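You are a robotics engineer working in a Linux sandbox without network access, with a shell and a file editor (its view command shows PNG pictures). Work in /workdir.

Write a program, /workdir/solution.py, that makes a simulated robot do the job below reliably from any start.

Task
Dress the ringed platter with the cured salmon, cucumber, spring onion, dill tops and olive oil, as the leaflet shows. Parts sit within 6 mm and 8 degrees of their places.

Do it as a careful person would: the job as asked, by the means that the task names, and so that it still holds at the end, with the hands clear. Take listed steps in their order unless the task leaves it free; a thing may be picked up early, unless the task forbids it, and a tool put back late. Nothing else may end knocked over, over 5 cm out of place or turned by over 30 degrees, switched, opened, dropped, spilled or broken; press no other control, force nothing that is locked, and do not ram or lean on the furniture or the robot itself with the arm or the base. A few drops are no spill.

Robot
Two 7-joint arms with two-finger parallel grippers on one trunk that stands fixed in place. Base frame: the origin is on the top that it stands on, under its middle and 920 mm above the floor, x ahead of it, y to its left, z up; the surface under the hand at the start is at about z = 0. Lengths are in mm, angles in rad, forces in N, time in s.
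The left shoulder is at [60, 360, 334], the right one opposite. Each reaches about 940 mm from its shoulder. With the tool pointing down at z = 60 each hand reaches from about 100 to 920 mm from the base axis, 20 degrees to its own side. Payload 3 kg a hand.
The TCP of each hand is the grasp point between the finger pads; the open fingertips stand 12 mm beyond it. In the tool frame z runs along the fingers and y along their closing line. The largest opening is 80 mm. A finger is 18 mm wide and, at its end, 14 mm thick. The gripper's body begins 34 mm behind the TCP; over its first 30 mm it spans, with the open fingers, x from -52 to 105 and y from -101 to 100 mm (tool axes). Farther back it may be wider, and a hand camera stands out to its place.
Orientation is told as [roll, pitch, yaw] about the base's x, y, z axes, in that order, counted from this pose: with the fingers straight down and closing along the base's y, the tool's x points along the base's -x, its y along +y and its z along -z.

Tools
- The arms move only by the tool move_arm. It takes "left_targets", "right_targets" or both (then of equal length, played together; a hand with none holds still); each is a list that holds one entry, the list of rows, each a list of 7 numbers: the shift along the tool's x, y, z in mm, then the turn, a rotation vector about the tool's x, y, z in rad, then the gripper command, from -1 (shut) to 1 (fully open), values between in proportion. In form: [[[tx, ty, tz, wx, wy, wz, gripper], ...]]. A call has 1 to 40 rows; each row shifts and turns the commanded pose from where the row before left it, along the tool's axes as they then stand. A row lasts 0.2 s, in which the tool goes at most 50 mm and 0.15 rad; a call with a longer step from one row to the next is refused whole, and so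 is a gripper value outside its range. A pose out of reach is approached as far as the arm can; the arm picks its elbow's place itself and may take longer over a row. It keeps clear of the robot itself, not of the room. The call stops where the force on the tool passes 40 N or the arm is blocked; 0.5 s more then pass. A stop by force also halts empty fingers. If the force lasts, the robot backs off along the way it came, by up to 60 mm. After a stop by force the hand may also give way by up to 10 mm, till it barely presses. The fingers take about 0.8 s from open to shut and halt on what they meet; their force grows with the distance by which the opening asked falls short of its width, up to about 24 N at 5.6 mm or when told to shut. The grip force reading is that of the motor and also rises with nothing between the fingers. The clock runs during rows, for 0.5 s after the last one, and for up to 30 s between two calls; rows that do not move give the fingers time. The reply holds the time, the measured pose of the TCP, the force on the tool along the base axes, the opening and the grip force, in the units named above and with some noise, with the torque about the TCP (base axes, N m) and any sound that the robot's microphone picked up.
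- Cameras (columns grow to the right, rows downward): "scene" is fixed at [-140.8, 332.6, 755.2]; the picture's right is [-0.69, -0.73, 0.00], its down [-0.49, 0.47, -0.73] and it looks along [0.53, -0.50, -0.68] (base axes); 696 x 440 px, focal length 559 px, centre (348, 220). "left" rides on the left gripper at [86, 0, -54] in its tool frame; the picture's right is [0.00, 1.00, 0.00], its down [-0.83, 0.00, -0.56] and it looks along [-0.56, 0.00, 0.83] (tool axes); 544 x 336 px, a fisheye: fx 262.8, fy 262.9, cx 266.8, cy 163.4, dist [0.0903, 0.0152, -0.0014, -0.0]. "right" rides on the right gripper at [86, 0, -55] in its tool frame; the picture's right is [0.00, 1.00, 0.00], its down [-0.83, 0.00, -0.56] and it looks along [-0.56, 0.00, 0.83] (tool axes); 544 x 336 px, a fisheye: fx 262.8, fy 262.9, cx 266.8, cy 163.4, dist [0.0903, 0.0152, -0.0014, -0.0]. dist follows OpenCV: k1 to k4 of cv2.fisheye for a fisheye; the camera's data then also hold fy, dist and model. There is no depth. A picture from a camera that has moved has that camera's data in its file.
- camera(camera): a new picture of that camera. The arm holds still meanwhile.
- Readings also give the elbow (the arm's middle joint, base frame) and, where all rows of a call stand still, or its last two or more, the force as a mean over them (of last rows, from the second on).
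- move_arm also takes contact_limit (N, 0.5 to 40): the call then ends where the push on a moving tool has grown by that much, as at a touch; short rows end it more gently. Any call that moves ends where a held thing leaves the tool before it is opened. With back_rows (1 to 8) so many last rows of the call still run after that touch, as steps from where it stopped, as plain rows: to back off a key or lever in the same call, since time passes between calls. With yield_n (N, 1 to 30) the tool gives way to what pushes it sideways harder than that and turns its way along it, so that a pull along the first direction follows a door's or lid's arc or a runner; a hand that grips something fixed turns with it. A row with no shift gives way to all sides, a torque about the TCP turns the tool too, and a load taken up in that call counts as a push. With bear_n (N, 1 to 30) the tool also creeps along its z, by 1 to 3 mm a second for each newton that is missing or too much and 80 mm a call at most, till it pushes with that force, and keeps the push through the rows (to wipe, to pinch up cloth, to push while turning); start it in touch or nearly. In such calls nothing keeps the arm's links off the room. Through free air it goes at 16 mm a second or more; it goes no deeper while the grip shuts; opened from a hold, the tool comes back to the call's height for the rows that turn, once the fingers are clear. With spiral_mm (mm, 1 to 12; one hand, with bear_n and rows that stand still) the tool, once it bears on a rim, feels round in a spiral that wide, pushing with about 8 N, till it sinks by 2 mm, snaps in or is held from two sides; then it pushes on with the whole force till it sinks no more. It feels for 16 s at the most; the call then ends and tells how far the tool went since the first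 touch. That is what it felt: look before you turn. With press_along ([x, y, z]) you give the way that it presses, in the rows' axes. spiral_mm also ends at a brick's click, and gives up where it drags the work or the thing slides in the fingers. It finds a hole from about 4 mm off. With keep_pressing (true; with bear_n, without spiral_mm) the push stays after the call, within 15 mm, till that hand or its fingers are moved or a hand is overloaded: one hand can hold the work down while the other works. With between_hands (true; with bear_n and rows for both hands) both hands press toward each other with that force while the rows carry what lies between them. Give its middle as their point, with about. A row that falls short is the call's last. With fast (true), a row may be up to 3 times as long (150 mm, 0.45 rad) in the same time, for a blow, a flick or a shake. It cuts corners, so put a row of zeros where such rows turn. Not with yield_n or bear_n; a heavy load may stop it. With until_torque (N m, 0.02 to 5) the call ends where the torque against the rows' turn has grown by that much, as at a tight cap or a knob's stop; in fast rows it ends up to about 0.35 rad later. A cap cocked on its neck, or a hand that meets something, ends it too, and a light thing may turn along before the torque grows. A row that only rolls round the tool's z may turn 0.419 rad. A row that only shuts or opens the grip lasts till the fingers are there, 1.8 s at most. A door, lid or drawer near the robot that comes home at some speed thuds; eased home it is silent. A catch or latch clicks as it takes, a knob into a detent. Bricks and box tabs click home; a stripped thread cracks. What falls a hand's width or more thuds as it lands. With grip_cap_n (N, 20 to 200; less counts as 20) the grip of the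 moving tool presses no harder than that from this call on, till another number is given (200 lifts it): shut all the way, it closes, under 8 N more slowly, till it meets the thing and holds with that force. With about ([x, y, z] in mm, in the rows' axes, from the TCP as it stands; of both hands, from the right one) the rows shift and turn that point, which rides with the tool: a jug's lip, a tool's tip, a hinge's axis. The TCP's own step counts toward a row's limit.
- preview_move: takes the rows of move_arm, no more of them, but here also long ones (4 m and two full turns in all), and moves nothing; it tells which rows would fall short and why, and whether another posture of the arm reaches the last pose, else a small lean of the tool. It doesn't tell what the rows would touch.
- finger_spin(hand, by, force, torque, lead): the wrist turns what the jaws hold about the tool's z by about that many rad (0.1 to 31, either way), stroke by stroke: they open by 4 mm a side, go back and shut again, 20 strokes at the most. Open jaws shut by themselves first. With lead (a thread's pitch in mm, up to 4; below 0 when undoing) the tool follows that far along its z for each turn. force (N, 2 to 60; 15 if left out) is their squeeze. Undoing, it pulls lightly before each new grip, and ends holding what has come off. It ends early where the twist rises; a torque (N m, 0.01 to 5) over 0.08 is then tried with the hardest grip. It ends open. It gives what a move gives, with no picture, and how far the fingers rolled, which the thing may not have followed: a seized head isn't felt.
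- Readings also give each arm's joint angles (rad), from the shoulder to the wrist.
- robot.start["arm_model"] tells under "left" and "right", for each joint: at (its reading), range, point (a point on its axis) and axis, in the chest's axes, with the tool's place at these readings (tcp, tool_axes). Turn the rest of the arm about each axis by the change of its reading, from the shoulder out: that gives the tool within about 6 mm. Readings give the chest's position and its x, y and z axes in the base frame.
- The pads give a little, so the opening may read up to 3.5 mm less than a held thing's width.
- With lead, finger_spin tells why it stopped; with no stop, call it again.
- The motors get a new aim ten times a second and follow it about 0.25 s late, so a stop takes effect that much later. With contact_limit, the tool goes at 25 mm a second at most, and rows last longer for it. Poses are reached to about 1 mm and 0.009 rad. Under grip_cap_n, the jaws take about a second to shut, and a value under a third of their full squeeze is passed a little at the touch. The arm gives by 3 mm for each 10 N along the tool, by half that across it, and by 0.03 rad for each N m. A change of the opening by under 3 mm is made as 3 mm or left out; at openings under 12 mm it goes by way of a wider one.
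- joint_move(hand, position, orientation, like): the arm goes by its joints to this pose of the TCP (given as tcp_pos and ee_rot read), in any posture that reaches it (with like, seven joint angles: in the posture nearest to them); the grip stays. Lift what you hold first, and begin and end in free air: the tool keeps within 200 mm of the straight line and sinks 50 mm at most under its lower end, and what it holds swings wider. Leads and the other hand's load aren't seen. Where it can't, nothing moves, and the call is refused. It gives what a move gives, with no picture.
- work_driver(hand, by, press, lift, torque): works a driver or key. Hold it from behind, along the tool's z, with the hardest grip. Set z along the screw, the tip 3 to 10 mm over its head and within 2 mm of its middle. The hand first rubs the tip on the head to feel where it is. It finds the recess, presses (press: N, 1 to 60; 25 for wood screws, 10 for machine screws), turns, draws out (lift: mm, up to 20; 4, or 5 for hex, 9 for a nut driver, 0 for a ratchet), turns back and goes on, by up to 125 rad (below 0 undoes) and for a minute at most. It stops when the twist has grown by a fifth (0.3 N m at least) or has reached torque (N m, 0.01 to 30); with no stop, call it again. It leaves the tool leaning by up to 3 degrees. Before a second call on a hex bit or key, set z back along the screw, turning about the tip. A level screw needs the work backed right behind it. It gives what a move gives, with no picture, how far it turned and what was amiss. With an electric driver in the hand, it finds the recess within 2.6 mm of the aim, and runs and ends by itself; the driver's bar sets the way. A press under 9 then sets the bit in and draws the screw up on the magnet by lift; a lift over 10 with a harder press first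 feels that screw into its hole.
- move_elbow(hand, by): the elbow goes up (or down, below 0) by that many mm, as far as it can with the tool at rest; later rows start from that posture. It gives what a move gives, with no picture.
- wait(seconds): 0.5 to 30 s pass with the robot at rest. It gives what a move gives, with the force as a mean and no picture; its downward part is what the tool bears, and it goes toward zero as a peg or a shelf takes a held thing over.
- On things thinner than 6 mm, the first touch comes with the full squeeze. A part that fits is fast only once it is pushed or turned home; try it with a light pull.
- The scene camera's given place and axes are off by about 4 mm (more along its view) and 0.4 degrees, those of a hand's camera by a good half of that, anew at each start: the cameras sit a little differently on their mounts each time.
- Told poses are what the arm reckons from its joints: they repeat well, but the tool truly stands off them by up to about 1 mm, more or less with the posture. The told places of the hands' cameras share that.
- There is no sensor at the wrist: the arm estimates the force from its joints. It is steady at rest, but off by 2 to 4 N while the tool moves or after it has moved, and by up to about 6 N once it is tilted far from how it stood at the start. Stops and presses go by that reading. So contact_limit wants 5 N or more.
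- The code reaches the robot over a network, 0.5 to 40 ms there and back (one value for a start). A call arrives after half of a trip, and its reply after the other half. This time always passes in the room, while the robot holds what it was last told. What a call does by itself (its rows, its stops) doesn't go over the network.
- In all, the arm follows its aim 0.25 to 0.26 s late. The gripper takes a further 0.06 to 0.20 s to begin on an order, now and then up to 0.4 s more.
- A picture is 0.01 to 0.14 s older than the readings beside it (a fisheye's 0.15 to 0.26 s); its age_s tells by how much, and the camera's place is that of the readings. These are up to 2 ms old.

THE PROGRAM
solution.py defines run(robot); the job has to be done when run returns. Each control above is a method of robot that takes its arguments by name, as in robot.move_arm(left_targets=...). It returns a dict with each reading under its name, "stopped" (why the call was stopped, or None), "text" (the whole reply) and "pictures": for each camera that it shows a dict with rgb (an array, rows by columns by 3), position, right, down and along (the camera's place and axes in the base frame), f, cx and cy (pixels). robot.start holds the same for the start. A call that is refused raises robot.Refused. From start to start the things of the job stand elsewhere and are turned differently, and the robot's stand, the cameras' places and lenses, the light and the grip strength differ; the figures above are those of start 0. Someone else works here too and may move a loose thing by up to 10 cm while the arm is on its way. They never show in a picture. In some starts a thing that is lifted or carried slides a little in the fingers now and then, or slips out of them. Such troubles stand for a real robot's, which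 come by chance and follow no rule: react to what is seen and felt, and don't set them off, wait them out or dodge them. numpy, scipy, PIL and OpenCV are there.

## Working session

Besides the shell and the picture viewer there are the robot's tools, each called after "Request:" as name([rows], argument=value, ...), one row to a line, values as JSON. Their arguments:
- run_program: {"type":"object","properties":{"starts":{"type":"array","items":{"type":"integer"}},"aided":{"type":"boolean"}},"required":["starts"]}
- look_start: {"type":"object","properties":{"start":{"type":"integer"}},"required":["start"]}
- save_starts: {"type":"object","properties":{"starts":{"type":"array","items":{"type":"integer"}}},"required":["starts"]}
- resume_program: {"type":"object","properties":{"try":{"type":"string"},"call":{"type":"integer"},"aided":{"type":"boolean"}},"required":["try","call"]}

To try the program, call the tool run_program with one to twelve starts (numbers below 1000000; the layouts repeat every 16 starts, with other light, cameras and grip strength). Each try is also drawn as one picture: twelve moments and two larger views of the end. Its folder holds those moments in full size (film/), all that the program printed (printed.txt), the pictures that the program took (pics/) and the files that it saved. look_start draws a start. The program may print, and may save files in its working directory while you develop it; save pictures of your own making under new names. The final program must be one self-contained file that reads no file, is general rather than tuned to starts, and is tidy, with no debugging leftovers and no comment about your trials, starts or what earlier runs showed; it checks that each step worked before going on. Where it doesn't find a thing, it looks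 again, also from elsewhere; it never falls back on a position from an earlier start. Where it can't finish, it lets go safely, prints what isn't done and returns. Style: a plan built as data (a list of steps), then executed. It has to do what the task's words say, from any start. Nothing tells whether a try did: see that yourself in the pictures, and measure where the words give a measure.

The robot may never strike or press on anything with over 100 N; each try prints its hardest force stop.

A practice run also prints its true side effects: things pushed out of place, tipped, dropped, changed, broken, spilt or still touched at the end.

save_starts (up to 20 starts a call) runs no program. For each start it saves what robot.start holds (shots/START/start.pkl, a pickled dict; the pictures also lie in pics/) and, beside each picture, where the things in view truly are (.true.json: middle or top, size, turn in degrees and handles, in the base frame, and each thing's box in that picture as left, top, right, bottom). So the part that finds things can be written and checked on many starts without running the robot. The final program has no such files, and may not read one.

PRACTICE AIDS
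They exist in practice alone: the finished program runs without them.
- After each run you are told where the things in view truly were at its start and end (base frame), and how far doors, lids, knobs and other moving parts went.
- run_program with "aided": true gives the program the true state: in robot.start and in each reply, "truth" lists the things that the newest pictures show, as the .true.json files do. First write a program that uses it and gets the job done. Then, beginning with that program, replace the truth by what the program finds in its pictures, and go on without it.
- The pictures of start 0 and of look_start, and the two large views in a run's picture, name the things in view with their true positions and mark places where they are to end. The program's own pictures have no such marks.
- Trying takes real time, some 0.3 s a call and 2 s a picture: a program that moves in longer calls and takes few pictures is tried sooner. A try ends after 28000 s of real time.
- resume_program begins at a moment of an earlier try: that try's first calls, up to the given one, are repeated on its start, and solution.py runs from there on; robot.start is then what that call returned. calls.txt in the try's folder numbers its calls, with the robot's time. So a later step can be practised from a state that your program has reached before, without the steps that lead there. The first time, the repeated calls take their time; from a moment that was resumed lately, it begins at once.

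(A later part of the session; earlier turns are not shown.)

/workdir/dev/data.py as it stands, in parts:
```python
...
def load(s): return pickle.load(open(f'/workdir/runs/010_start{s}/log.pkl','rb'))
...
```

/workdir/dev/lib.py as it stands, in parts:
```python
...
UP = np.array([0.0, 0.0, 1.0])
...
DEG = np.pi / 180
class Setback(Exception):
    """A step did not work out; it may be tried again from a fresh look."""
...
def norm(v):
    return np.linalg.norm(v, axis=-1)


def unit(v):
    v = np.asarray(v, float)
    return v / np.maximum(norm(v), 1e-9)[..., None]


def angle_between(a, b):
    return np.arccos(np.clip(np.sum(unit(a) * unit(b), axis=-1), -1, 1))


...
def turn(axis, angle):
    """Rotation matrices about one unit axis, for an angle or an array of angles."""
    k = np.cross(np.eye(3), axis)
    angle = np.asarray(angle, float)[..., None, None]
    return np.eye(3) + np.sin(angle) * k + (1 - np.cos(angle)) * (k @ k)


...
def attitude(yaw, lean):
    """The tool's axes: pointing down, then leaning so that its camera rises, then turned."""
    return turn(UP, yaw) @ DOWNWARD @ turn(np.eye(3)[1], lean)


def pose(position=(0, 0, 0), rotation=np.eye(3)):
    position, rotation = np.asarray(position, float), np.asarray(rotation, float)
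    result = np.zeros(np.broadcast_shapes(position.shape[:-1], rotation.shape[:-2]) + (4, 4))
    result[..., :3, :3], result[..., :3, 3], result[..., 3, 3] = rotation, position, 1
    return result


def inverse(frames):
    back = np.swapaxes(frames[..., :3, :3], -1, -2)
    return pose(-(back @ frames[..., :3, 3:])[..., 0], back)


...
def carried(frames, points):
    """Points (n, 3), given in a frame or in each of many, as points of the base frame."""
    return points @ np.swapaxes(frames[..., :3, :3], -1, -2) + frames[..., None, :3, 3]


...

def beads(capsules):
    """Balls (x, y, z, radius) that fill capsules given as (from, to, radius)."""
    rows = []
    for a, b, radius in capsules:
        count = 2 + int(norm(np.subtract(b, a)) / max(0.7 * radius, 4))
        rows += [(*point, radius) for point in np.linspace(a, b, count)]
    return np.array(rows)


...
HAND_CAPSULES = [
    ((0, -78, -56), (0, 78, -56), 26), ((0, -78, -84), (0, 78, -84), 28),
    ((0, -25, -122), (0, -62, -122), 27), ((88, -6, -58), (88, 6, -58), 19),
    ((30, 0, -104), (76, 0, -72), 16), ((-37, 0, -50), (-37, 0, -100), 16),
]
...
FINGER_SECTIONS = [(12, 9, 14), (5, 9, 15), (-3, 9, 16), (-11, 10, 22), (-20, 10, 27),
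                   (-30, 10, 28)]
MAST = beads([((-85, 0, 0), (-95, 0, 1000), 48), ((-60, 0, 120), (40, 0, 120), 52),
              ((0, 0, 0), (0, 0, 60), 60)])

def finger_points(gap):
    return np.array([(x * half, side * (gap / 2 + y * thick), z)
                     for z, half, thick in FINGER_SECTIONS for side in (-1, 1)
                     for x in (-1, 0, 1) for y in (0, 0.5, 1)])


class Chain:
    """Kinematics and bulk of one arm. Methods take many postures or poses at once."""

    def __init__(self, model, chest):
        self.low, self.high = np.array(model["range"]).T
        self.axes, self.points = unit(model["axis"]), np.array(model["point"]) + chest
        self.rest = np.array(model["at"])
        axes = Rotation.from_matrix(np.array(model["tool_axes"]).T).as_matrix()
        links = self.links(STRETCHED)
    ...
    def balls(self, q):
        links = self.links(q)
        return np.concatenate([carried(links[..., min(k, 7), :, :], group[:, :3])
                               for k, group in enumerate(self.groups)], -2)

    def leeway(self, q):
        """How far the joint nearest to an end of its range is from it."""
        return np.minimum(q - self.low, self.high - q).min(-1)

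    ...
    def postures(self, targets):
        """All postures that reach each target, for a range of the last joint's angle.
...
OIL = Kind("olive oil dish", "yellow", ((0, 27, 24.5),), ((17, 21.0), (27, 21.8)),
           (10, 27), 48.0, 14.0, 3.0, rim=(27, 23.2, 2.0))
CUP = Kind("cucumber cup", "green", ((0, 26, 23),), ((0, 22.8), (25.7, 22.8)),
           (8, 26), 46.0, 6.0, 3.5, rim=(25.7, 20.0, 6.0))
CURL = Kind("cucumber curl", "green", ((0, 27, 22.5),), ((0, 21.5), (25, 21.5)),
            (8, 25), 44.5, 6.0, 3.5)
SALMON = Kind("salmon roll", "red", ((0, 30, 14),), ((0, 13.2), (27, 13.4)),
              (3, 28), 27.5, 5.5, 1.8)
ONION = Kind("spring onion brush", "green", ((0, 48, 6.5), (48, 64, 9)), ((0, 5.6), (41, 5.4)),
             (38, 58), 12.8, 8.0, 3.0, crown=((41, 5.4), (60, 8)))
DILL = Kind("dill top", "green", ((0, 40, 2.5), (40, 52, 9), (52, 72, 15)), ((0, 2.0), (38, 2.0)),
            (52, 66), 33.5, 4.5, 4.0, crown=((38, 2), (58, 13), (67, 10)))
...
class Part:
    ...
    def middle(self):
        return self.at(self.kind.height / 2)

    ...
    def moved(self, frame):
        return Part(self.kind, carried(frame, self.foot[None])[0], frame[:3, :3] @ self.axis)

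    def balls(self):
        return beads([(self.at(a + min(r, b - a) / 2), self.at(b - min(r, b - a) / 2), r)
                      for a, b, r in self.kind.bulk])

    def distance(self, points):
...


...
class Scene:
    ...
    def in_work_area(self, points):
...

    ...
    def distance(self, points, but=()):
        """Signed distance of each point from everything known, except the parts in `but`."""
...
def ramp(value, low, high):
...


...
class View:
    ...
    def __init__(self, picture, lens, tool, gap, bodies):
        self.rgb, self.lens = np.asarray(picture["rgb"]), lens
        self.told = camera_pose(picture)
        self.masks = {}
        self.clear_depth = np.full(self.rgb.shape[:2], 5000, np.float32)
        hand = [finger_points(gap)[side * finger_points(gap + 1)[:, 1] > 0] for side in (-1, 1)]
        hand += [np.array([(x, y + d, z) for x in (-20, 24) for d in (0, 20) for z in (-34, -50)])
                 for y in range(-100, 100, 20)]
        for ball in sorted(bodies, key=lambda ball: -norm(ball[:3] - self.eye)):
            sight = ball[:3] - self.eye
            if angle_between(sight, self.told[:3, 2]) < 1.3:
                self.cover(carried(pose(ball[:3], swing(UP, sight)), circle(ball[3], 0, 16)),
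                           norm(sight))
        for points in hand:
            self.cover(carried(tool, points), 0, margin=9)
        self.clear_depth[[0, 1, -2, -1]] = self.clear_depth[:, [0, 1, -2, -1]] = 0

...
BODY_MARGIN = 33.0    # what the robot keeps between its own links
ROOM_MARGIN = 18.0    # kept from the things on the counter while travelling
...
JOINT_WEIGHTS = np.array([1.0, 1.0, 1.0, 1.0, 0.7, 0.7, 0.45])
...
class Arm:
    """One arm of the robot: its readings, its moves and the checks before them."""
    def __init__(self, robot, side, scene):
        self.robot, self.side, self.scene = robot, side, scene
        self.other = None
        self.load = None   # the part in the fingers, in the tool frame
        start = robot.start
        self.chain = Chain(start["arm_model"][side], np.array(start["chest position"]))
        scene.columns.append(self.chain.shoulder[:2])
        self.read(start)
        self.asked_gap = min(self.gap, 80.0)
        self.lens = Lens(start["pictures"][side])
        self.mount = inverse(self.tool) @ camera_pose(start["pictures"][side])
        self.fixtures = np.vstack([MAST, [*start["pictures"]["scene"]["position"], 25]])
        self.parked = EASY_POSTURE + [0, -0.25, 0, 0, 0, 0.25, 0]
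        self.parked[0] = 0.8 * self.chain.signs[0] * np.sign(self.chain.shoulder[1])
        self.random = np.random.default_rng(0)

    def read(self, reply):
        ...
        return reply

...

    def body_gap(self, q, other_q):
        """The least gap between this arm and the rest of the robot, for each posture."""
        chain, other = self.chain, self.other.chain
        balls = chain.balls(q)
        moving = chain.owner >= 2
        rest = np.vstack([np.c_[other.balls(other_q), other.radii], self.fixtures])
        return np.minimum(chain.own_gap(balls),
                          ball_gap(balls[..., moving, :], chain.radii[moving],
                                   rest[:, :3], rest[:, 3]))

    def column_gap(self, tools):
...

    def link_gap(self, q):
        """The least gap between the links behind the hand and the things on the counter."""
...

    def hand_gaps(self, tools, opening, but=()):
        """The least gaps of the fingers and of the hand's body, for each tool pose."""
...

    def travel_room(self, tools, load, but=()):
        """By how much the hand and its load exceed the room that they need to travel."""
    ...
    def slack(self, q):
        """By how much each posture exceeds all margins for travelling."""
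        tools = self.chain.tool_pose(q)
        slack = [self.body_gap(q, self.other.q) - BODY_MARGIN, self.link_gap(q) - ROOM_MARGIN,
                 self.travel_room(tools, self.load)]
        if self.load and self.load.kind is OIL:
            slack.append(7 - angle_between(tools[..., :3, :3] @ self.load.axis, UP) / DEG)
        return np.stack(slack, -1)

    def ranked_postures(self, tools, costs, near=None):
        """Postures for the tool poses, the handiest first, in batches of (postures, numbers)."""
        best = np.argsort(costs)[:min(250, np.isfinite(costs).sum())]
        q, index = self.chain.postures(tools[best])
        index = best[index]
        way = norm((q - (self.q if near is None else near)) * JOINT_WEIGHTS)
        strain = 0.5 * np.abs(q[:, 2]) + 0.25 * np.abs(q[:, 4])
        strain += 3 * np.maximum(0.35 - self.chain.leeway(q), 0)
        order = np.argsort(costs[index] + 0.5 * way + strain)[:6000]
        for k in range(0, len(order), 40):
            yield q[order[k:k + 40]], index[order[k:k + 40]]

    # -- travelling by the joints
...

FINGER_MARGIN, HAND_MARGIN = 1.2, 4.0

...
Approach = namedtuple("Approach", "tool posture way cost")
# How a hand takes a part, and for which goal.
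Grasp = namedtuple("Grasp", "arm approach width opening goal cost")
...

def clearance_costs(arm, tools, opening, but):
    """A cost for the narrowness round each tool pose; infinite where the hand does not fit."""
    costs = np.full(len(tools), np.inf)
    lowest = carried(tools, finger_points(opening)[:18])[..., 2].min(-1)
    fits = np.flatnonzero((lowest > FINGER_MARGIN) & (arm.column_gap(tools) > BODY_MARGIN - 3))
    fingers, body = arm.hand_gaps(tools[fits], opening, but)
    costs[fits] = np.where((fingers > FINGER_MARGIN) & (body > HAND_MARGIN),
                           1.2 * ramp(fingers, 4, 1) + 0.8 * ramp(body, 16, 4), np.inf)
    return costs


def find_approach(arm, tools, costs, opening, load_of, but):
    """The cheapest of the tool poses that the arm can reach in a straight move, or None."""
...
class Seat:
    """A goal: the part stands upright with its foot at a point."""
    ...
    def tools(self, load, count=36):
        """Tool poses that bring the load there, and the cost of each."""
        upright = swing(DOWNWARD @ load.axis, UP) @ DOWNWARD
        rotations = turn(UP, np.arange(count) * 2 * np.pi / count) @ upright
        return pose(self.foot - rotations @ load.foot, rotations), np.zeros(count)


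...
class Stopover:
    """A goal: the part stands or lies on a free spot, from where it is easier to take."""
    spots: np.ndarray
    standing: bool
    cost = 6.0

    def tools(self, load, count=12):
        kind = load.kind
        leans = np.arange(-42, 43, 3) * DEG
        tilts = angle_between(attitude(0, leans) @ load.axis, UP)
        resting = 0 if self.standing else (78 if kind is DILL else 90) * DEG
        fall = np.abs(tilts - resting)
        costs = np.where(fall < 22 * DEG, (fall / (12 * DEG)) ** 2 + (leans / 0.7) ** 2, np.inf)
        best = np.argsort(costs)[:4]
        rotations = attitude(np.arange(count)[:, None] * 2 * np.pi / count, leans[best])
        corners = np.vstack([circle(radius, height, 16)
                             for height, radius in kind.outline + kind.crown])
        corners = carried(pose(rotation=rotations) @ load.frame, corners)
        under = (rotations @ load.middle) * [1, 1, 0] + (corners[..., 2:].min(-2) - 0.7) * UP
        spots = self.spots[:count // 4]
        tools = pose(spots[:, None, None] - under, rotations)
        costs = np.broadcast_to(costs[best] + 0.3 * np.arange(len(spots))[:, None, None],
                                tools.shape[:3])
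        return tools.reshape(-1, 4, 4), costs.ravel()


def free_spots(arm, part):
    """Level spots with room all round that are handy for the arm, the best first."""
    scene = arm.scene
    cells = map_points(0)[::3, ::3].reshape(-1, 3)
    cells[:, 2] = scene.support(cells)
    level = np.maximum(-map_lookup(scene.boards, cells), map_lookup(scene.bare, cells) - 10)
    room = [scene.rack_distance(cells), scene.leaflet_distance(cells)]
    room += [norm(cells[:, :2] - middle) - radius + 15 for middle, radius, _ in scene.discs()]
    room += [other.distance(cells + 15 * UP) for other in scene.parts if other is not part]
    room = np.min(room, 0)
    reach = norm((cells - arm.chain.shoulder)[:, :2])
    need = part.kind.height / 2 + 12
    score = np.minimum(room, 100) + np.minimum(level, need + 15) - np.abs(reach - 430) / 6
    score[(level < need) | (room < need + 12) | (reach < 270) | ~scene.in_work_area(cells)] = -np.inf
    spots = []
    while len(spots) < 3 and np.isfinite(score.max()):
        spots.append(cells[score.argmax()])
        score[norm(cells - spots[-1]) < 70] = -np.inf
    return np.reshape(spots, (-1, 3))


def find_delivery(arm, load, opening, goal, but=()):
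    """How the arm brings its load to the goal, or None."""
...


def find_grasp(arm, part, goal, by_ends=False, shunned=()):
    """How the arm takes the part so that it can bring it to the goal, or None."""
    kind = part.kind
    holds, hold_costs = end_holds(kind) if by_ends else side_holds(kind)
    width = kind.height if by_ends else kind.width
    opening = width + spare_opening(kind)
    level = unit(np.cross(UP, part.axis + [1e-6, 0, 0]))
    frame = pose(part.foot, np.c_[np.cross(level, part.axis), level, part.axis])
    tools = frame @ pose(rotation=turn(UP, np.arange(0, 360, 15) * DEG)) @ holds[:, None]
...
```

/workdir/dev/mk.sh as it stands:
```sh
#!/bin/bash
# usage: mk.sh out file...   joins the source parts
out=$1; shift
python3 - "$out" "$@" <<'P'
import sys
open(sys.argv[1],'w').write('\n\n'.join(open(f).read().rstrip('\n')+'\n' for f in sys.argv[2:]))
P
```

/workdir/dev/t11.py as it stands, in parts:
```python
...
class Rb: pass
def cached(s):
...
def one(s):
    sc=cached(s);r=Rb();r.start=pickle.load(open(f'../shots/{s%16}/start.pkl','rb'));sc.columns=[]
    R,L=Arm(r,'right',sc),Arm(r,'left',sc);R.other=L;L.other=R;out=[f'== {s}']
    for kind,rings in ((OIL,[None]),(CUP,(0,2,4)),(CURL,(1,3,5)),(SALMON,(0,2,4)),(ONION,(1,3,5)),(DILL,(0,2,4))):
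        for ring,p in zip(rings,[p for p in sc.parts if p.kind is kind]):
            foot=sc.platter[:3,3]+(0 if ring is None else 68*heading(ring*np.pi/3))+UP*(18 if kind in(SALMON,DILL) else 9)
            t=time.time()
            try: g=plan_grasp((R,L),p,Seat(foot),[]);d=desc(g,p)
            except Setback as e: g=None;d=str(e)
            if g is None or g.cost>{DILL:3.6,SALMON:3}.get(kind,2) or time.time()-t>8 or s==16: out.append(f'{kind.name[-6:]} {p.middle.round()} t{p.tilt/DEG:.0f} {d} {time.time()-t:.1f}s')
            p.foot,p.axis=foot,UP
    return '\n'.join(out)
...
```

View /workdir/v/a.png

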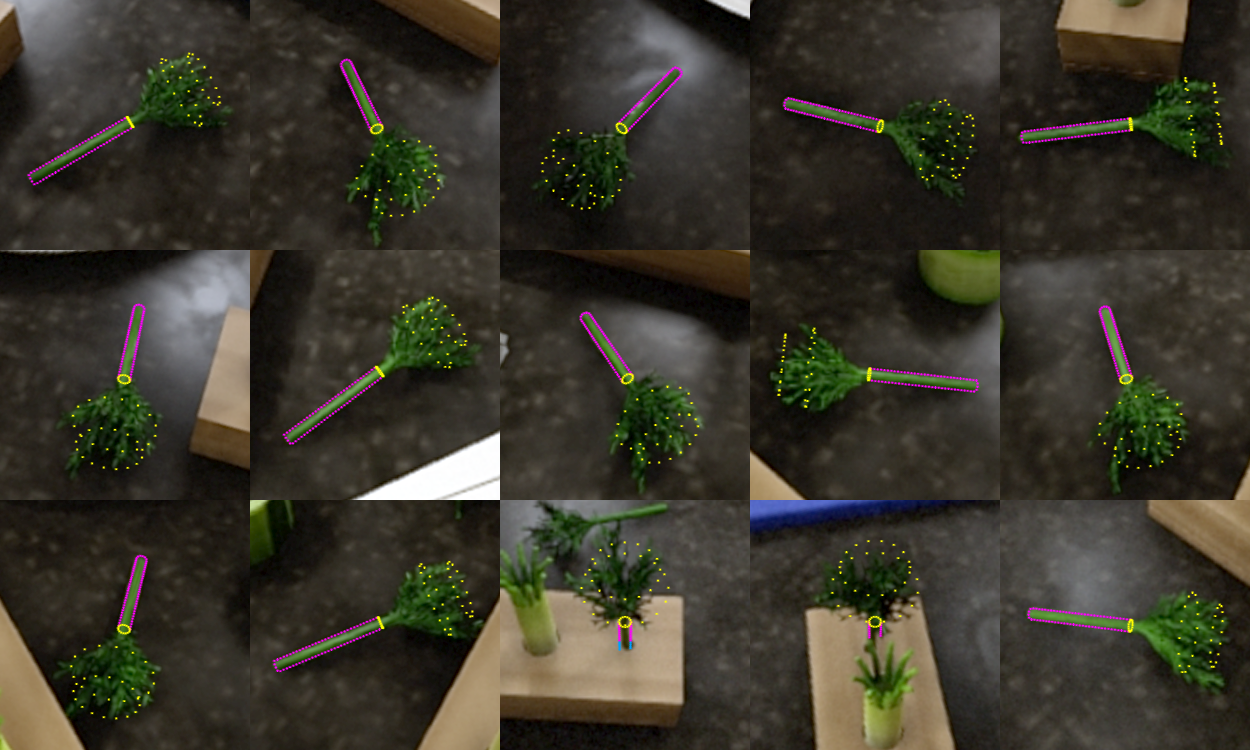

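```bash
cd /workdir/dev; python3 - <<'E'
import re
def sub(f,a,b,n=1):
    s=open(f).read(); assert a in s,(f,a); open(f,'w').write(s.replace(a,b) if n==0 else s.replace(a,b,n))
g='src/70_grasp.py'
s=open(g).read()
i=s.index('# How a hand takes a part'); j=s.index('def clearance_costs')
s=s[:i]+'''# Tool poses in a part's frame with their costs, and the openings that touch it and that pass it.
Holds = namedtuple("Holds", "frames costs width opening")
# How a hand takes a part, and for which goal.
Grasp = namedtuple("Grasp", "arm approach holds goal cost")


def side_holds(kind, span, width, spare, pitches=(-90, 90)):
    """Holds that close across a part's axis, between the two heights of `span`."""
    low, high = span
    pitch, height, offset = (grid.ravel() for grid in np.meshgrid(
        np.arange(pitches[0], pitches[1] + 1, 6) * DEG, np.arange(low + 5, high + 7, 2),
        (-4, 0, 4) if kind.slender else (-10, -5, 0, 5, 10)))
    frames = pose(np.c_[offset, 0 * offset, height], attitude(0, pitch))
    x, _, z = np.moveaxis(carried(inverse(frames), UP * np.arange(low, high + 1)[:, None]), -1, 0)
    contact = ((np.abs(x) < 8) & (z > -7.5) & (z < 11)).sum(-1)
    costs = 3 * ramp(contact, 15, 0) + np.abs(offset) / 5
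    if kind.slender:
        costs += np.abs(height - (low + high) / 2) / 6
    hand = beads(HAND_CAPSULES)
    room = Part(kind, np.zeros(3), UP).distance(carried(frames, hand[:, :3])) - hand[:, 3]
    keep = (contact >= 6) & (room.min(-1) > 5)
    return Holds(frames[keep], costs[keep], width, width + spare)


def seating_holds(kind):
    """Holds that leave a part's lower end free and in sight."""
    if kind.slender:
        return side_holds(kind, kind.handle, kind.width, 16.0, pitches=(-54, 18))
    return side_holds(kind, kind.handle, kind.width, 10.0, pitches=(-60, 60))


def stem_holds(kind):
    """Holds on the bare stem of a slender part."""
    height, radius = kind.outline[-1]
    return side_holds(kind, (height - 24, height - 4), 2 * radius + 0.5, 10.0)


def end_holds(kind):
    """Holds that close on the two ends of a round part."""
    axes = np.array([[0, 1, 0], [0, 0, 1], [1, 0, 0.0]]).T
    shifts = np.array([(-short, aside, kind.height / 2 - 0.5)
                       for short in (0, 5, 9) for aside in (-5, 0, 5)])
    frames = np.concatenate([pose(shifts, axes), pose(shifts, axes @ turn(UP, np.pi))])
    return Holds(frames, 2 + norm(frames[:, :2, 3]) / 7, kind.height, kind.height + 10.0)


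'''+s[j:]
i=s.index('def find_grasp'); 
s=s[:i]+'''def lean_costs(tools):
    return (angle_between(tools[..., :3, 2], -UP) / (45 * DEG)) ** 2


def find_grasp(arm, part, holds, goal):
    """How the arm takes the part so that it can bring it to the goal, or None."""
    level = unit(np.cross(UP, part.axis + [1e-6, 0, 0]))
    frame = pose(part.foot, np.c_[np.cross(level, part.axis), level, part.axis])
    tools = frame @ pose(rotation=turn(UP, np.arange(0, 360, 15) * DEG)) @ holds.frames[:, None]
    costs = holds.costs[:, None] + lean_costs(tools) + 4 * np.abs(tools[..., 2, 1])
    costs[angle_between(tools[..., :3, 2], -UP) > 66 * DEG] = np.inf
    for tool in arm.shunned:
        if norm(tool[:3, 3] - part.middle) < part.kind.height:
            costs += 3 * ramp(np.abs(tools[..., :3, :3] - tool[:3, :3]).max((-1, -2)), 0.5, 0.1)

    def load_of(tool):
        return part.moved(inverse(tool))

    totals, opening = np.full(costs.shape, np.inf), holds.opening
    waiting = [k for k in np.argsort(costs.min(1)) if np.isfinite(costs[k].min())]
    for _ in range(8):
        while waiting and costs[waiting[0]].min() < totals.min() + 1:
            k = waiting.pop(0)
            tried = np.isfinite(costs[k])
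            taking = clearance_costs(arm, tools[k, tried], opening, [part])
            if np.isfinite(taking).any():
                ends, end_costs = goal.tools(load_of(tools[k, 0]), 12)
                giving = end_costs + clearance_costs(arm, ends, opening, [part])
                totals[k, tried] = costs[k, tried] + taking + giving.min(initial=np.inf)
        approach = find_approach(arm, tools.reshape(-1, 4, 4), totals.ravel(), opening, load_of,
                                 [part])
        if approach is None:
            totals[:] = np.inf
        elif find_delivery(arm, load_of(approach.tool), opening, goal, [part]):
            return Grasp(arm, approach, holds, goal, approach.cost + goal.cost)
        else:
            axes = inverse(tools[:, 0])[:, :3, :3] @ part.axis
            totals[angle_between(axes, load_of(approach.tool).axis) < 8 * DEG] = np.inf
    return None


def plan_grasp(arms, part, seat):
    """The best way to take the part: straight to its seat, or else by way of a free spot."""
    kind, best = part.kind, None
    any_side = side_holds(kind, kind.handle, kind.width, 10.0)
    options = [(seating_holds(kind), None)]
    if kind.slender:
        options += [(stem_holds(kind), False), (any_side, False)]
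    else:
        options += [(any_side, True)]
        options += [(any_side, False), (end_holds(kind), False)] * int(part.tilt > 45 * DEG)
    for holds, standing in options:
        for arm in arms:
            if best is None or best.cost > (3 if standing is None else Stopover.cost + 1):
                goal = seat if standing is None else Stopover(free_spots(arm, part), standing)
                grasp = find_grasp(arm, part, holds, goal)
                if grasp and (best is None or grasp.cost + 0.5 < best.cost):
                    best = grasp
        if best and best.goal is not seat or best and standing:
            break
    if best is None:
        raise Setback(f"no hand can take the {kind.name} where it is")
    return best
'''
s=s.replace('''        return pose(self.foot - rotations @ load.foot, rotations), np.zeros(count)''','''        tools = pose(self.foot - rotations @ load.foot, rotations)
        return tools, lean_costs(tools)''')
s=s.replace("cost = 6.0","cost = 5.0")
s=s.replace('''    score[(level < need) | (room < need + 12) | (reach < 270) | ~scene.in_work_area(cells)] = -np.inf
''','''    score[(level < need) | (room < need + 12) | (reach < 270)] = -np.inf
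    score[(cells[:, 0] < arm.chain.shoulder[0] + 130) | ~scene.in_work_area(cells)] = -np.inf
''')
open(g,'w').write(s)
sub('src/60_arm.py','''        best = np.argsort(costs)[:min(250, np.isfinite(costs).sum())]
        q, index = self.chain.postures(tools[best])
        index = best[index]
        way = norm((q - (self.q if near is None else near)) * JOINT_WEIGHTS)
        strain = 0.5 * np.abs(q[:, 2]) + 0.25 * np.abs(q[:, 4])
        strain += 3 * np.maximum(0.35 - self.chain.leeway(q), 0)
        order = np.argsort(costs[index] + 0.5 * way + strain)[:6000]
        for k in range(0, len(order), 40):
            yield q[order[k:k + 40]], index[order[k:k + 40]]
''','''        for best in batches(np.argsort(costs)[:min(1000, np.isfinite(costs).sum())], 250):
            q, index = self.chain.postures(tools[best])
            way = norm((q - (self.q if near is None else near)) * JOINT_WEIGHTS)
            strain = 0.5 * np.abs(q[:, 2]) + 0.25 * np.abs(q[:, 4])
            strain += 3 * np.maximum(0.35 - self.chain.leeway(q), 0)
            for batch in batches(np.argsort(costs[best[index]] + 0.5 * way + strain)[:4000], 40):
                yield q[batch], best[index[batch]]
''')
sub('src/60_arm.py','''        start = robot.start
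''','''        self.shunned = []  # tool poses at which a grasp went wrong
        self.claimed = []  # postures that the other arm has to leave free
        start = robot.start
''')
sub('src/60_arm.py','''        rest = np.vstack([np.c_[other.balls(other_q), other.radii], self.fixtures])
''','''        rest = np.vstack([np.c_[other.balls(q), other.radii] for q in other_postures]
                         + [self.fixtures])
''')
sub('src/60_arm.py','def body_gap(self, q, other_q):','def body_gap(self, q, *other_postures):')
sub('src/60_arm.py','''        slack = [self.body_gap(q, self.other.q) - BODY_MARGIN, self.link_gap(q) - ROOM_MARGIN,
                 self.travel_room(tools, self.load)]''','''        slack = [self.body_gap(q, self.other.q, *self.other.claimed) - BODY_MARGIN,
                 self.link_gap(q) - ROOM_MARGIN, self.travel_room(tools, self.load)]''')
sub('src/10_geom.py','def beads(','''def batches(values, size):
    return [values[k:k + size] for k in range(0, len(values), size)]


def beads(''')
sub('t11.py','Seat(foot),[])','Seat(foot))'); sub('t11.py','g.width','g.holds.width'); sub('t11.py',' or s==16','')
E
cat > ed.py <<'E'
def sub(f,a,b,n=1):
    import glob
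    f=glob.glob(f'/workdir/dev/src/{f}*')[0] if f[0].isdigit() else f
    s=open(f).read(); assert a in s,(f,a); assert n==0 or s.count(a)==1,(f,a,s.count(a)); open(f,'w').write(s.replace(a,b))
def cut(f,a,b,new):
    "replace from a up to (not including) b"
    import glob
    f=glob.glob(f'/workdir/dev/src/{f}*')[0] if f[0].isdigit() else f
    s=open(f).read(); i=s.index(a); j=s.index(b,i+1) if b else len(s); open(f,'w').write(s[:i]+new+s[j:])
E
./mk.sh lib.py src/*.py; OMP_NUM_THREADS=1 python3 t11.py
```

```text
== 16
n roll [ 185. -335.   13.] t90 no hand can take the salmon roll where it is 4.8s
ll top [ 501. -137.    9.] t79 r StopoverFalse cost 11.6 lean 1 axis -78 h 37 off 4 w 4.5 way [ 0.  0. 55.] 1.1s
== 18
n roll [ 413. -227.   13.] t90 r StopoverTrue cost 9.6 lean 48 axis -42 h 24 off 5 w 27.5 way [ 0.  0. 55.] 8.0s
ll top [503. -18.   9.] t78 no hand can take the dill top where it is 2.2s
ll top [ 505. -150.    8.] t78 no hand can take the dill top where it is 2.0s
ll top [621. 188.   9.] t77 r Seat cost 4.7 lean 41 axis -36 h 65 off 4 w 33.5 way [ 0.  0. 85.] 0.6s
== 19
== 22
n roll [ 187. -405.   15.] t0 r Seat cost 5.1 lean 42 axis 42 h 34 off 0 w 27.5 way [ 30. -49.  63.] 2.5s
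ll top [ 525. -268.   10.] t78 no hand can take the dill top where it is 2.3s
== 23
n roll [ 425. -298.   13.] t90 r StopoverTrue cost 9.9 lean 42 axis -48 h 24 off 5 w 27.5 way [ 0.  0. 55.] 8.7s
ll top [435. 158.  10.] t78 r StopoverFalse cost 10.2 lean 0 axis 78 h 35 off 4 w 4.5 way [ 0.  0. 55.] 1.2s
== 24
n roll [ 192. -462.   18.] t22 r Seat cost 3.7 lean -8 axis -30 h 34 off 0 w 27.5 way [ 0.  0. 55.] 3.4s
ll top [ 502. -186.   10.] t78 r StopoverFalse cost 7.2 lean -6 axis 72 h 61 off 4 w 33.5 way [ 0. -0. 55.] 2.1s
ll top [513. -96.   8.] t79 no hand can take the dill top where it is 2.1s
== 25
n roll [ 192. -298.   15.] t0 r Seat cost 3.1 lean -12 axis -12 h 34 off 0 w 27.5 way [14. -1. 64.] 2.4s
n roll [ 276. -538.   13.] t90 r StopoverTrue cost 10.7 lean 42 axis -48 h 20 off 5 w 27.5 way [ 0.  0. 55.] 6.6s
ll top [463.  67.  21.] t110 r StopoverFalse cost 6.5 lean 20 axis -90 h 59 off 4 w 33.5 way [ 0.  0. 55.] 1.4s
== 27
n roll [ 170. -456.   15.] t0 r Seat cost 3.0 lean -12 axis -12 h 34 off 0 w 27.5 way [  4. -13.  64.] 2.8s
n roll [ 349. -543.   14.] t92 r StopoverTrue cost 11.1 lean 44 axis -48 h 14 off 5 w 27.5 way [ 0.  0. 55.] 5.1s
ll top [426.  43.  11.] t78 r StopoverFalse cost 9.0 lean 0 axis 78 h 31 off 4 w 4.5 way [ 0.  0. 55.] 1.3s
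ll top [440. -61.  11.] t78 r StopoverFalse cost 9.0 lean 0 axis 78 h 31 off 4 w 4.5 way [-0.  0. 55.] 1.2s
== 28
ll top [384. 149.   7.] t78 r Seat cost 3.9 lean 24 axis -54 h 61 off 4 w 33.5 way [ 0.  0. 55.] 0.5s
ll top [ 515. -126.    9.] t77 no hand can take the dill top where it is 2.3s
== 30
n roll [ 171. -335.   15.] t0 l StopoverTrue cost 10.1 lean 54 axis 54 h 24 off 5 w 27.5 way [82. 23. 62.] 4.8s
n roll [ 180. -446.   15.] t0 r Seat cost 3.1 lean -12 axis -12 h 34 off 0 w 27.5 way [  6. -12.  64.] 2.9s
ll top [682.  83.   9.] t77 no hand can take the dill top where it is 2.2s
ll top [538.  41.  10.] t78 no hand can take the dill top where it is 2.2s
```

```bash
cd /workdir/dev; python3 - <<'E'
from ed import *
cut('70','def side_holds','def end_holds','''def side_holds(kind, span, width, spare, pitches, offsets):
    """Holds that close across a part's axis, between the two heights of `span`."""
    low, high = span
    pitch, height, offset = (grid.ravel() for grid in np.meshgrid(
        np.array(pitches) * DEG, np.linspace(low + 5, high + 6, 8), offsets))
    frames = pose(np.c_[offset, 0 * offset, height], attitude(0, pitch))
    x, _, z = np.moveaxis(carried(inverse(frames), UP * np.arange(low, high + 1)[:, None]), -1, 0)
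    contact = ((np.abs(x) < 8) & (z > -7.5) & (z < 10)).sum(-1)
    costs = 3 * ramp(contact, 15, 0) + np.abs(offset) / 5
    if kind.slender:
        costs += np.abs(height - (low + high) / 2) / 6
    hand = beads(HAND_CAPSULES)
    room = Part(kind, np.zeros(3), UP).distance(carried(frames, hand[:, :3])) - hand[:, 3]
    keep = (contact >= 6) & (room.min(-1) > 5)
    return Holds(frames[keep], costs[keep], width, width + spare)


def seating_holds(kind):
    """Holds that leave a part's lower end free and in sight."""
    if kind.slender:
        return side_holds(kind, kind.handle, kind.width, 14.0, range(-54, 19, 6), range(-4, 5, 2))
    return side_holds(kind, kind.handle, kind.width, 10.0, range(-60, 61, 6), range(-8, 9, 4))


def handle_holds(kind):
    return side_holds(kind, kind.handle, kind.width, 10.0, range(-90, 91, 6), range(-8, 9, 4))


def stem_holds(kind):
    """Holds on the bare stem of a slender part."""
    height, radius = kind.outline[-1]
    return side_holds(kind, (height - 22, height), 2 * radius + 0.5, 9.0,
                      np.r_[-114:-41:12, 42:115:12], np.r_[-9.5:-3:1.5, 0, 3.5:10:1.5])


''')
sub('70','''    any_side = side_holds(kind, kind.handle, kind.width, 10.0)
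''','''    any_side = handle_holds(kind)
''')
sub('70','''    tools = frame @ pose(rotation=turn(UP, np.arange(0, 360, 15) * DEG)) @ holds.frames[:, None]
''','''    spins = np.r_[-40:41:5, 140:221:5] if part.tilt > 60 * DEG else np.arange(0, 360, 15)
    tools = frame @ pose(rotation=turn(UP, spins * DEG)) @ holds.frames[:, None]
''')
sub('70','''    lowest = carried(tools, finger_points(opening)[:18])[..., 2].min(-1)
    fits = np.flatnonzero((lowest > FINGER_MARGIN) & (arm.column_gap(tools) > BODY_MARGIN - 3))
    fingers, body = arm.hand_gaps(tools[fits], opening, but)
    costs[fits] = np.where((fingers > FINGER_MARGIN) & (body > HAND_MARGIN),
                           1.2 * ramp(fingers, 4, 1) + 0.8 * ramp(body, 16, 4), np.inf)
''','''    lowest = carried(tools, finger_points(opening))[..., 2].min(-1)
    fits = np.flatnonzero(lowest > FINGER_MARGIN)
    fits = fits[arm.column_gap(tools[fits]) > BODY_MARGIN - 3]
    if len(fits):
        fingers, body = arm.hand_gaps(tools[fits], opening, but)
        costs[fits] = np.where((fingers > FINGER_MARGIN) & (body > HAND_MARGIN),
                               1.2 * ramp(fingers, 4, 1) + 0.8 * ramp(body, 16, 4), np.inf)
''')
sub('70','np.r_[-40:41:5, 140:221:5]','np.r_[-60:61:5, 120:241:5]')
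cut('20','def finger_points','class Chain','''def finger_points(gap):
    """Points that fill the two fingers, in the tool frame."""
    points = FINGER + [0, gap / 2, 0]
    return np.vstack([points, points * [1, -1, 1]])


''')
sub('20','MAST = beads','''FINGER = np.array([(x * half, y * thick, z) for z, half, thick in FINGER_SECTIONS
                   for x in (-1, 0, 1) for y in (0, 0.5, 1)])
MAST = beads''')
sub('40','hand = [finger_points(gap)[side * finger_points(gap + 1)[:, 1] > 0] for side in (-1, 1)]','hand = np.split(finger_points(gap), 2)')
E
./mk.sh lib.py src/*.py; OMP_NUM_THREADS=1 python3 t11.py 16 18 22 24 28 30
```

```text
== 16
n roll [ 185. -335.   13.] t90 no hand can take the salmon roll where it is 0.3s
n roll [ 255. -463.   23.] t0 r Seat cost 3.4 lean 0 axis -0 h 30 off 0 w 27.5 way [ 0.  0. 55.] 2.9s
ll top [ 501. -137.    9.] t79 r StopoverFalse cost 7.1 lean -1 axis 78 h 28 off 8 w 4.5 way [-0.  0. 55.] 0.8s
== 18
n roll [ 413. -227.   13.] t90 l StopoverTrue cost 9.4 lean 48 axis -42 h 23 off 4 w 27.5 way [ 0.  0. 55.] 3.8s
ll top [503. -18.   9.] t78 r StopoverFalse cost 7.7 lean -8 axis -84 h 59 off 8 w 33.5 way [-5.  0. 55.] 2.4s
ll top [ 505. -150.    8.] t78 r StopoverFalse cost 9.4 lean -5 axis 78 h 31 off 8 w 4.5 way [-5. -1. 55.] 0.9s
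ll top [621. 188.   9.] t77 r Seat cost 5.1 lean 41 axis -36 h 66 off 4 w 33.5 way [ 0.  0. 85.] 0.5s
== 22
n roll [ 187. -405.   15.] t0 r Seat cost 7.0 lean 54 axis 54 h 34 off 4 w 27.5 way [ 0.  0. 65.] 2.8s
n roll [ 304. -566.   23.] t0 r Seat cost 3.3 lean 0 axis 0 h 30 off 0 w 27.5 way [-0. -0. 55.] 3.4s
ll top [ 525. -268.   10.] t78 r StopoverFalse cost 12.3 lean -15 axis -78 h 34 off 9 w 4.5 way [-16.   3.  63.] 1.3s
== 24
n roll [ 192. -462.   18.] t22 r Seat cost 3.9 lean -8 axis -30 h 34 off 0 w 27.5 way [ 0.  0. 55.] 2.1s
ll top [ 502. -186.   10.] t78 r Seat cost 7.5 lean 30 axis -48 h 70 off 4 w 33.5 way [-5. -0. 55.] 2.2s
ll top [513. -96.   8.] t79 r StopoverFalse cost 10.3 lean -5 axis 78 h 28 off 9 w 4.5 way [ 4.  3. 55.] 0.7s
== 28
n roll [ 170. -268.   15.] t0 l Seat cost 3.4 lean -18 axis -18 h 34 off 4 w 27.5 way [ 8. 19. 62.] 1.4s
ll top [384. 149.   7.] t78 r Seat cost 3.9 lean 24 axis -54 h 61 off 4 w 33.5 way [ 0.  0. 55.] 0.3s
ll top [ 515. -126.    9.] t77 r StopoverFalse cost 8.9 lean 11 axis -72 h 59 off 8 w 33.5 way [-11.   3.  64.] 2.3s
== 30
n roll [ 171. -335.   15.] t0 l StopoverTrue cost 11.8 lean 54 axis 54 h 23 off 8 w 27.5 way [-0.  0. 65.] 1.4s
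n roll [ 180. -446.   15.] t0 r Seat cost 3.8 lean -12 axis -12 h 34 off 4 w 27.5 way [ 0.  0. 65.] 1.6s
n roll [ 360. -434.   23.] t0 r Seat cost 3.4 lean 30 axis 30 h 34 off 0 w 27.5 way [ 0.  0. 55.] 3.1s
ll top [682.  83.   9.] t77 l StopoverFalse cost 12.5 lean 16 axis 90 h 37 off 9 w 4.5 way [-15.  15. 123.] 1.3s
ll top [538.  41.  10.] t78 no hand can take the dill top where it is 2.1s
```

```bash
cd /workdir/dev; python3 - <<'E'
from ed import *
sub('70','np.linspace(low + 5, high + 6, 8)','np.arange(high + 6, low + 4, -2.7)')
E
./mk.sh lib.py src/*.py; cat > t12.py <<'E'
from t11 import *
def setup(s,c,clear=()):
    sc=cached(s);r=Rb();r.start=pickle.load(open(f'../shots/{s%16}/start.pkl','rb'));sc.columns=[]
    R,L=Arm(r,'right',sc),Arm(r,'left',sc);R.other=L;L.other=R
    p=min(sc.parts,key=lambda p:norm(p.middle[:2]-c));sc.parts=[q for q in sc.parts if q.kind not in clear]
    return sc,R,L,p
def grid(p,holds,spins):
    level = unit(np.cross(UP, p.axis + [1e-6, 0, 0]))
    frame = pose(p.foot, np.c_[np.cross(level, p.axis), level, p.axis])
    return (frame @ pose(rotation=turn(UP, spins * DEG)) @ holds.frames[:, None]).reshape(-1,4,4)
if __name__=='__main__':
    sc,R,L,p=setup(30,(538,41),(OIL,CUP,CURL,SALMON,ONION));print(sc.leaflet[:2],sc.rack[:2])
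    h=stem_holds(DILL);T=grid(p,h,np.r_[-30:31:5,150:211:5]);T=T[T[:,2,2]<-.5]
    T=T[carried(T,finger_points(h.opening))[...,2].min(-1)>1.2];f,b=R.hand_gaps(T,h.opening,[p])
    for k in np.argsort(-np.minimum((f-1.2)*4,b-4))[:4]: print(f[k],b[k],T[k,:3,3],T[k,:3,2].round(2)*10,T[k,:3,0])
    sc,R,L,p=setup(16,(185,-335),(OIL,CUP,CURL))
    for h in (end_holds(SALMON),handle_holds(SALMON)):
      T=grid(p,h,np.arange(0,360,5));T=T[T[:,2,2]<-.3];T=T[carried(T,finger_points(h.opening))[...,2].min(-1)>1.2]
      for A in (R,L):
        f,b=A.hand_gaps(T,h.opening,[p]);c=A.column_gap(T);ok=(f>1.2)&(b>4)&(c>25);print(A.side,len(T),(f>1.2).sum(),c.max(),ok.sum())
        if ok.any():
            q,i=A.chain.postures(T[ok]);print(len(q))
            if len(q):
                g=np.concatenate([A.body_gap(x,A.other.parked) for x in batches(q,200)])
                for k in np.argsort(-g)[:40:10]: print(g[k],c[ok][i[k]],T[ok][i[k],:3,2]*10,T[ok][i[k],:3,0],q[k])
E
OMP_NUM_THREADS=1 python3 t12.py
```

```text
[[   1.    -0.     0.   574.5]
 [   0.     1.     0.  -199.5]] [[  0.  -1.   0. 495.]
 [  1.   0.   0.  39.]]
0.3203091617673408 7.683784786067747 [540.7  53.8  16.7] [-1.2 -2.  -9.7] [ 0.2  1.  -0.2]
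0.3203091617673408 7.683784786067747 [540.7  53.8  16.7] [-1.2 -2.  -9.7] [-0.2 -1.   0.2]
0.023018866436260055 19.119319392346398 [540.3  56.5  16.2] [-0.7 -4.1 -9.1] [-0.2 -0.9  0.4]
0.023018866436256502 13.455639430278836 [540.3  56.5  16.2] [-0.7 -4.1 -9.1] [ 0.2  0.9 -0.4]
right 318 22 82.1488027062594 0
left 318 22 82.1488027062594 0
right 1292 1292 -8.253365253138213 0
left 1292 1292 -8.253365253138213 0
```

```bash
cd /workdir/dev; python3 - <<'E'
from ed import *
sub('70','for short in (0, 5, 9) for aside in (-5, 0, 5)','for short in range(0, 13, 3) for aside in range(-9, 10, 3)')
sub('70','2 * radius + 0.5, 9.0,','2 * radius + 0.5, 6.5,')
sub('70','FINGER_MARGIN, HAND_MARGIN = 1.2, 4.0','FINGER_MARGIN, HAND_MARGIN = 1.0, 4.0')
E
./mk.sh lib.py src/*.py; OMP_NUM_THREADS=1 python3 t11.py 16 30 22 27
```

```text
== 16
n roll [ 185. -335.   13.] t90 l StopoverFalse cost 10.4 lean 50 axis 140 h 14 off 15 w 30 way [ 0.  0. 55.] 0.8s
n roll [ 255. -463.   23.] t0 r Seat cost 3.4 lean -6 axis -6 h 31 off 0 w 27.5 way [ 0.  0. 55.] 5.2s
ll top [ 501. -137.    9.] t79 r StopoverFalse cost 7.2 lean -1 axis 78 h 28 off 8 w 4.5 way [-0.  0. 55.] 1.0s
== 30
n roll [ 171. -335.   15.] t0 l StopoverTrue cost 11.8 lean 54 axis 54 h 23 off 8 w 27.5 way [-0.  0. 65.] 2.0s
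n roll [ 180. -446.   15.] t0 r Seat cost 3.9 lean -12 axis -12 h 34 off 4 w 27.5 way [ 0.  0. 65.] 2.4s
n roll [ 360. -434.   23.] t0 r Seat cost 3.4 lean 6 axis 6 h 31 off 0 w 27.5 way [ 0.  0. 55.] 4.8s
ll top [682.  83.   9.] t77 l StopoverFalse cost 11.3 lean 26 axis 102 h 31 off 9 w 4.5 way [ -7.   8. 125.] 1.4s
ll top [538.  41.  10.] t78 r StopoverFalse cost 9.3 lean 13 axis 90 h 25 off 9 w 4.5 way [ 5. -1. 65.] 1.2s
== 22
n roll [ 187. -405.   15.] t0 r Seat cost 7.0 lean 54 axis 54 h 34 off 4 w 27.5 way [ 0.  0. 65.] 3.9s
n roll [ 304. -566.   23.] t0 r Seat cost 3.1 lean 0 axis 0 h 31 off 0 w 27.5 way [-0. -0. 55.] 4.9s
ll top [432. -49.   9.] t79 r Seat cost 3.7 lean 25 axis -54 h 59 off 4 w 33.5 way [ 0.  0. 55.] 0.3s
ll top [ 525. -268.   10.] t78 r StopoverFalse cost 11.7 lean -15 axis -78 h 31 off 9 w 4.5 way [-16.   3.  63.] 1.3s
== 27
n roll [ 170. -456.   15.] t0 r Seat cost 3.9 lean -12 axis -12 h 34 off 4 w 27.5 way [ 0.  0. 65.] 2.3s
n roll [ 349. -543.   14.] t92 r StopoverTrue cost 11.3 lean 44 axis -48 h 15 off 4 w 27.5 way [ 0.  0. 55.] 2.9s
ll top [426.  43.  11.] t78 r StopoverFalse cost 6.7 lean 0 axis 78 h 28 off 8 w 4.5 way [ 0.  0. 55.] 1.8s
ll top [440. -61.  11.] t78 r StopoverFalse cost 6.7 lean 0 axis 78 h 28 off 8 w 4.5 way [-0.  0. 55.] 1.5s
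```

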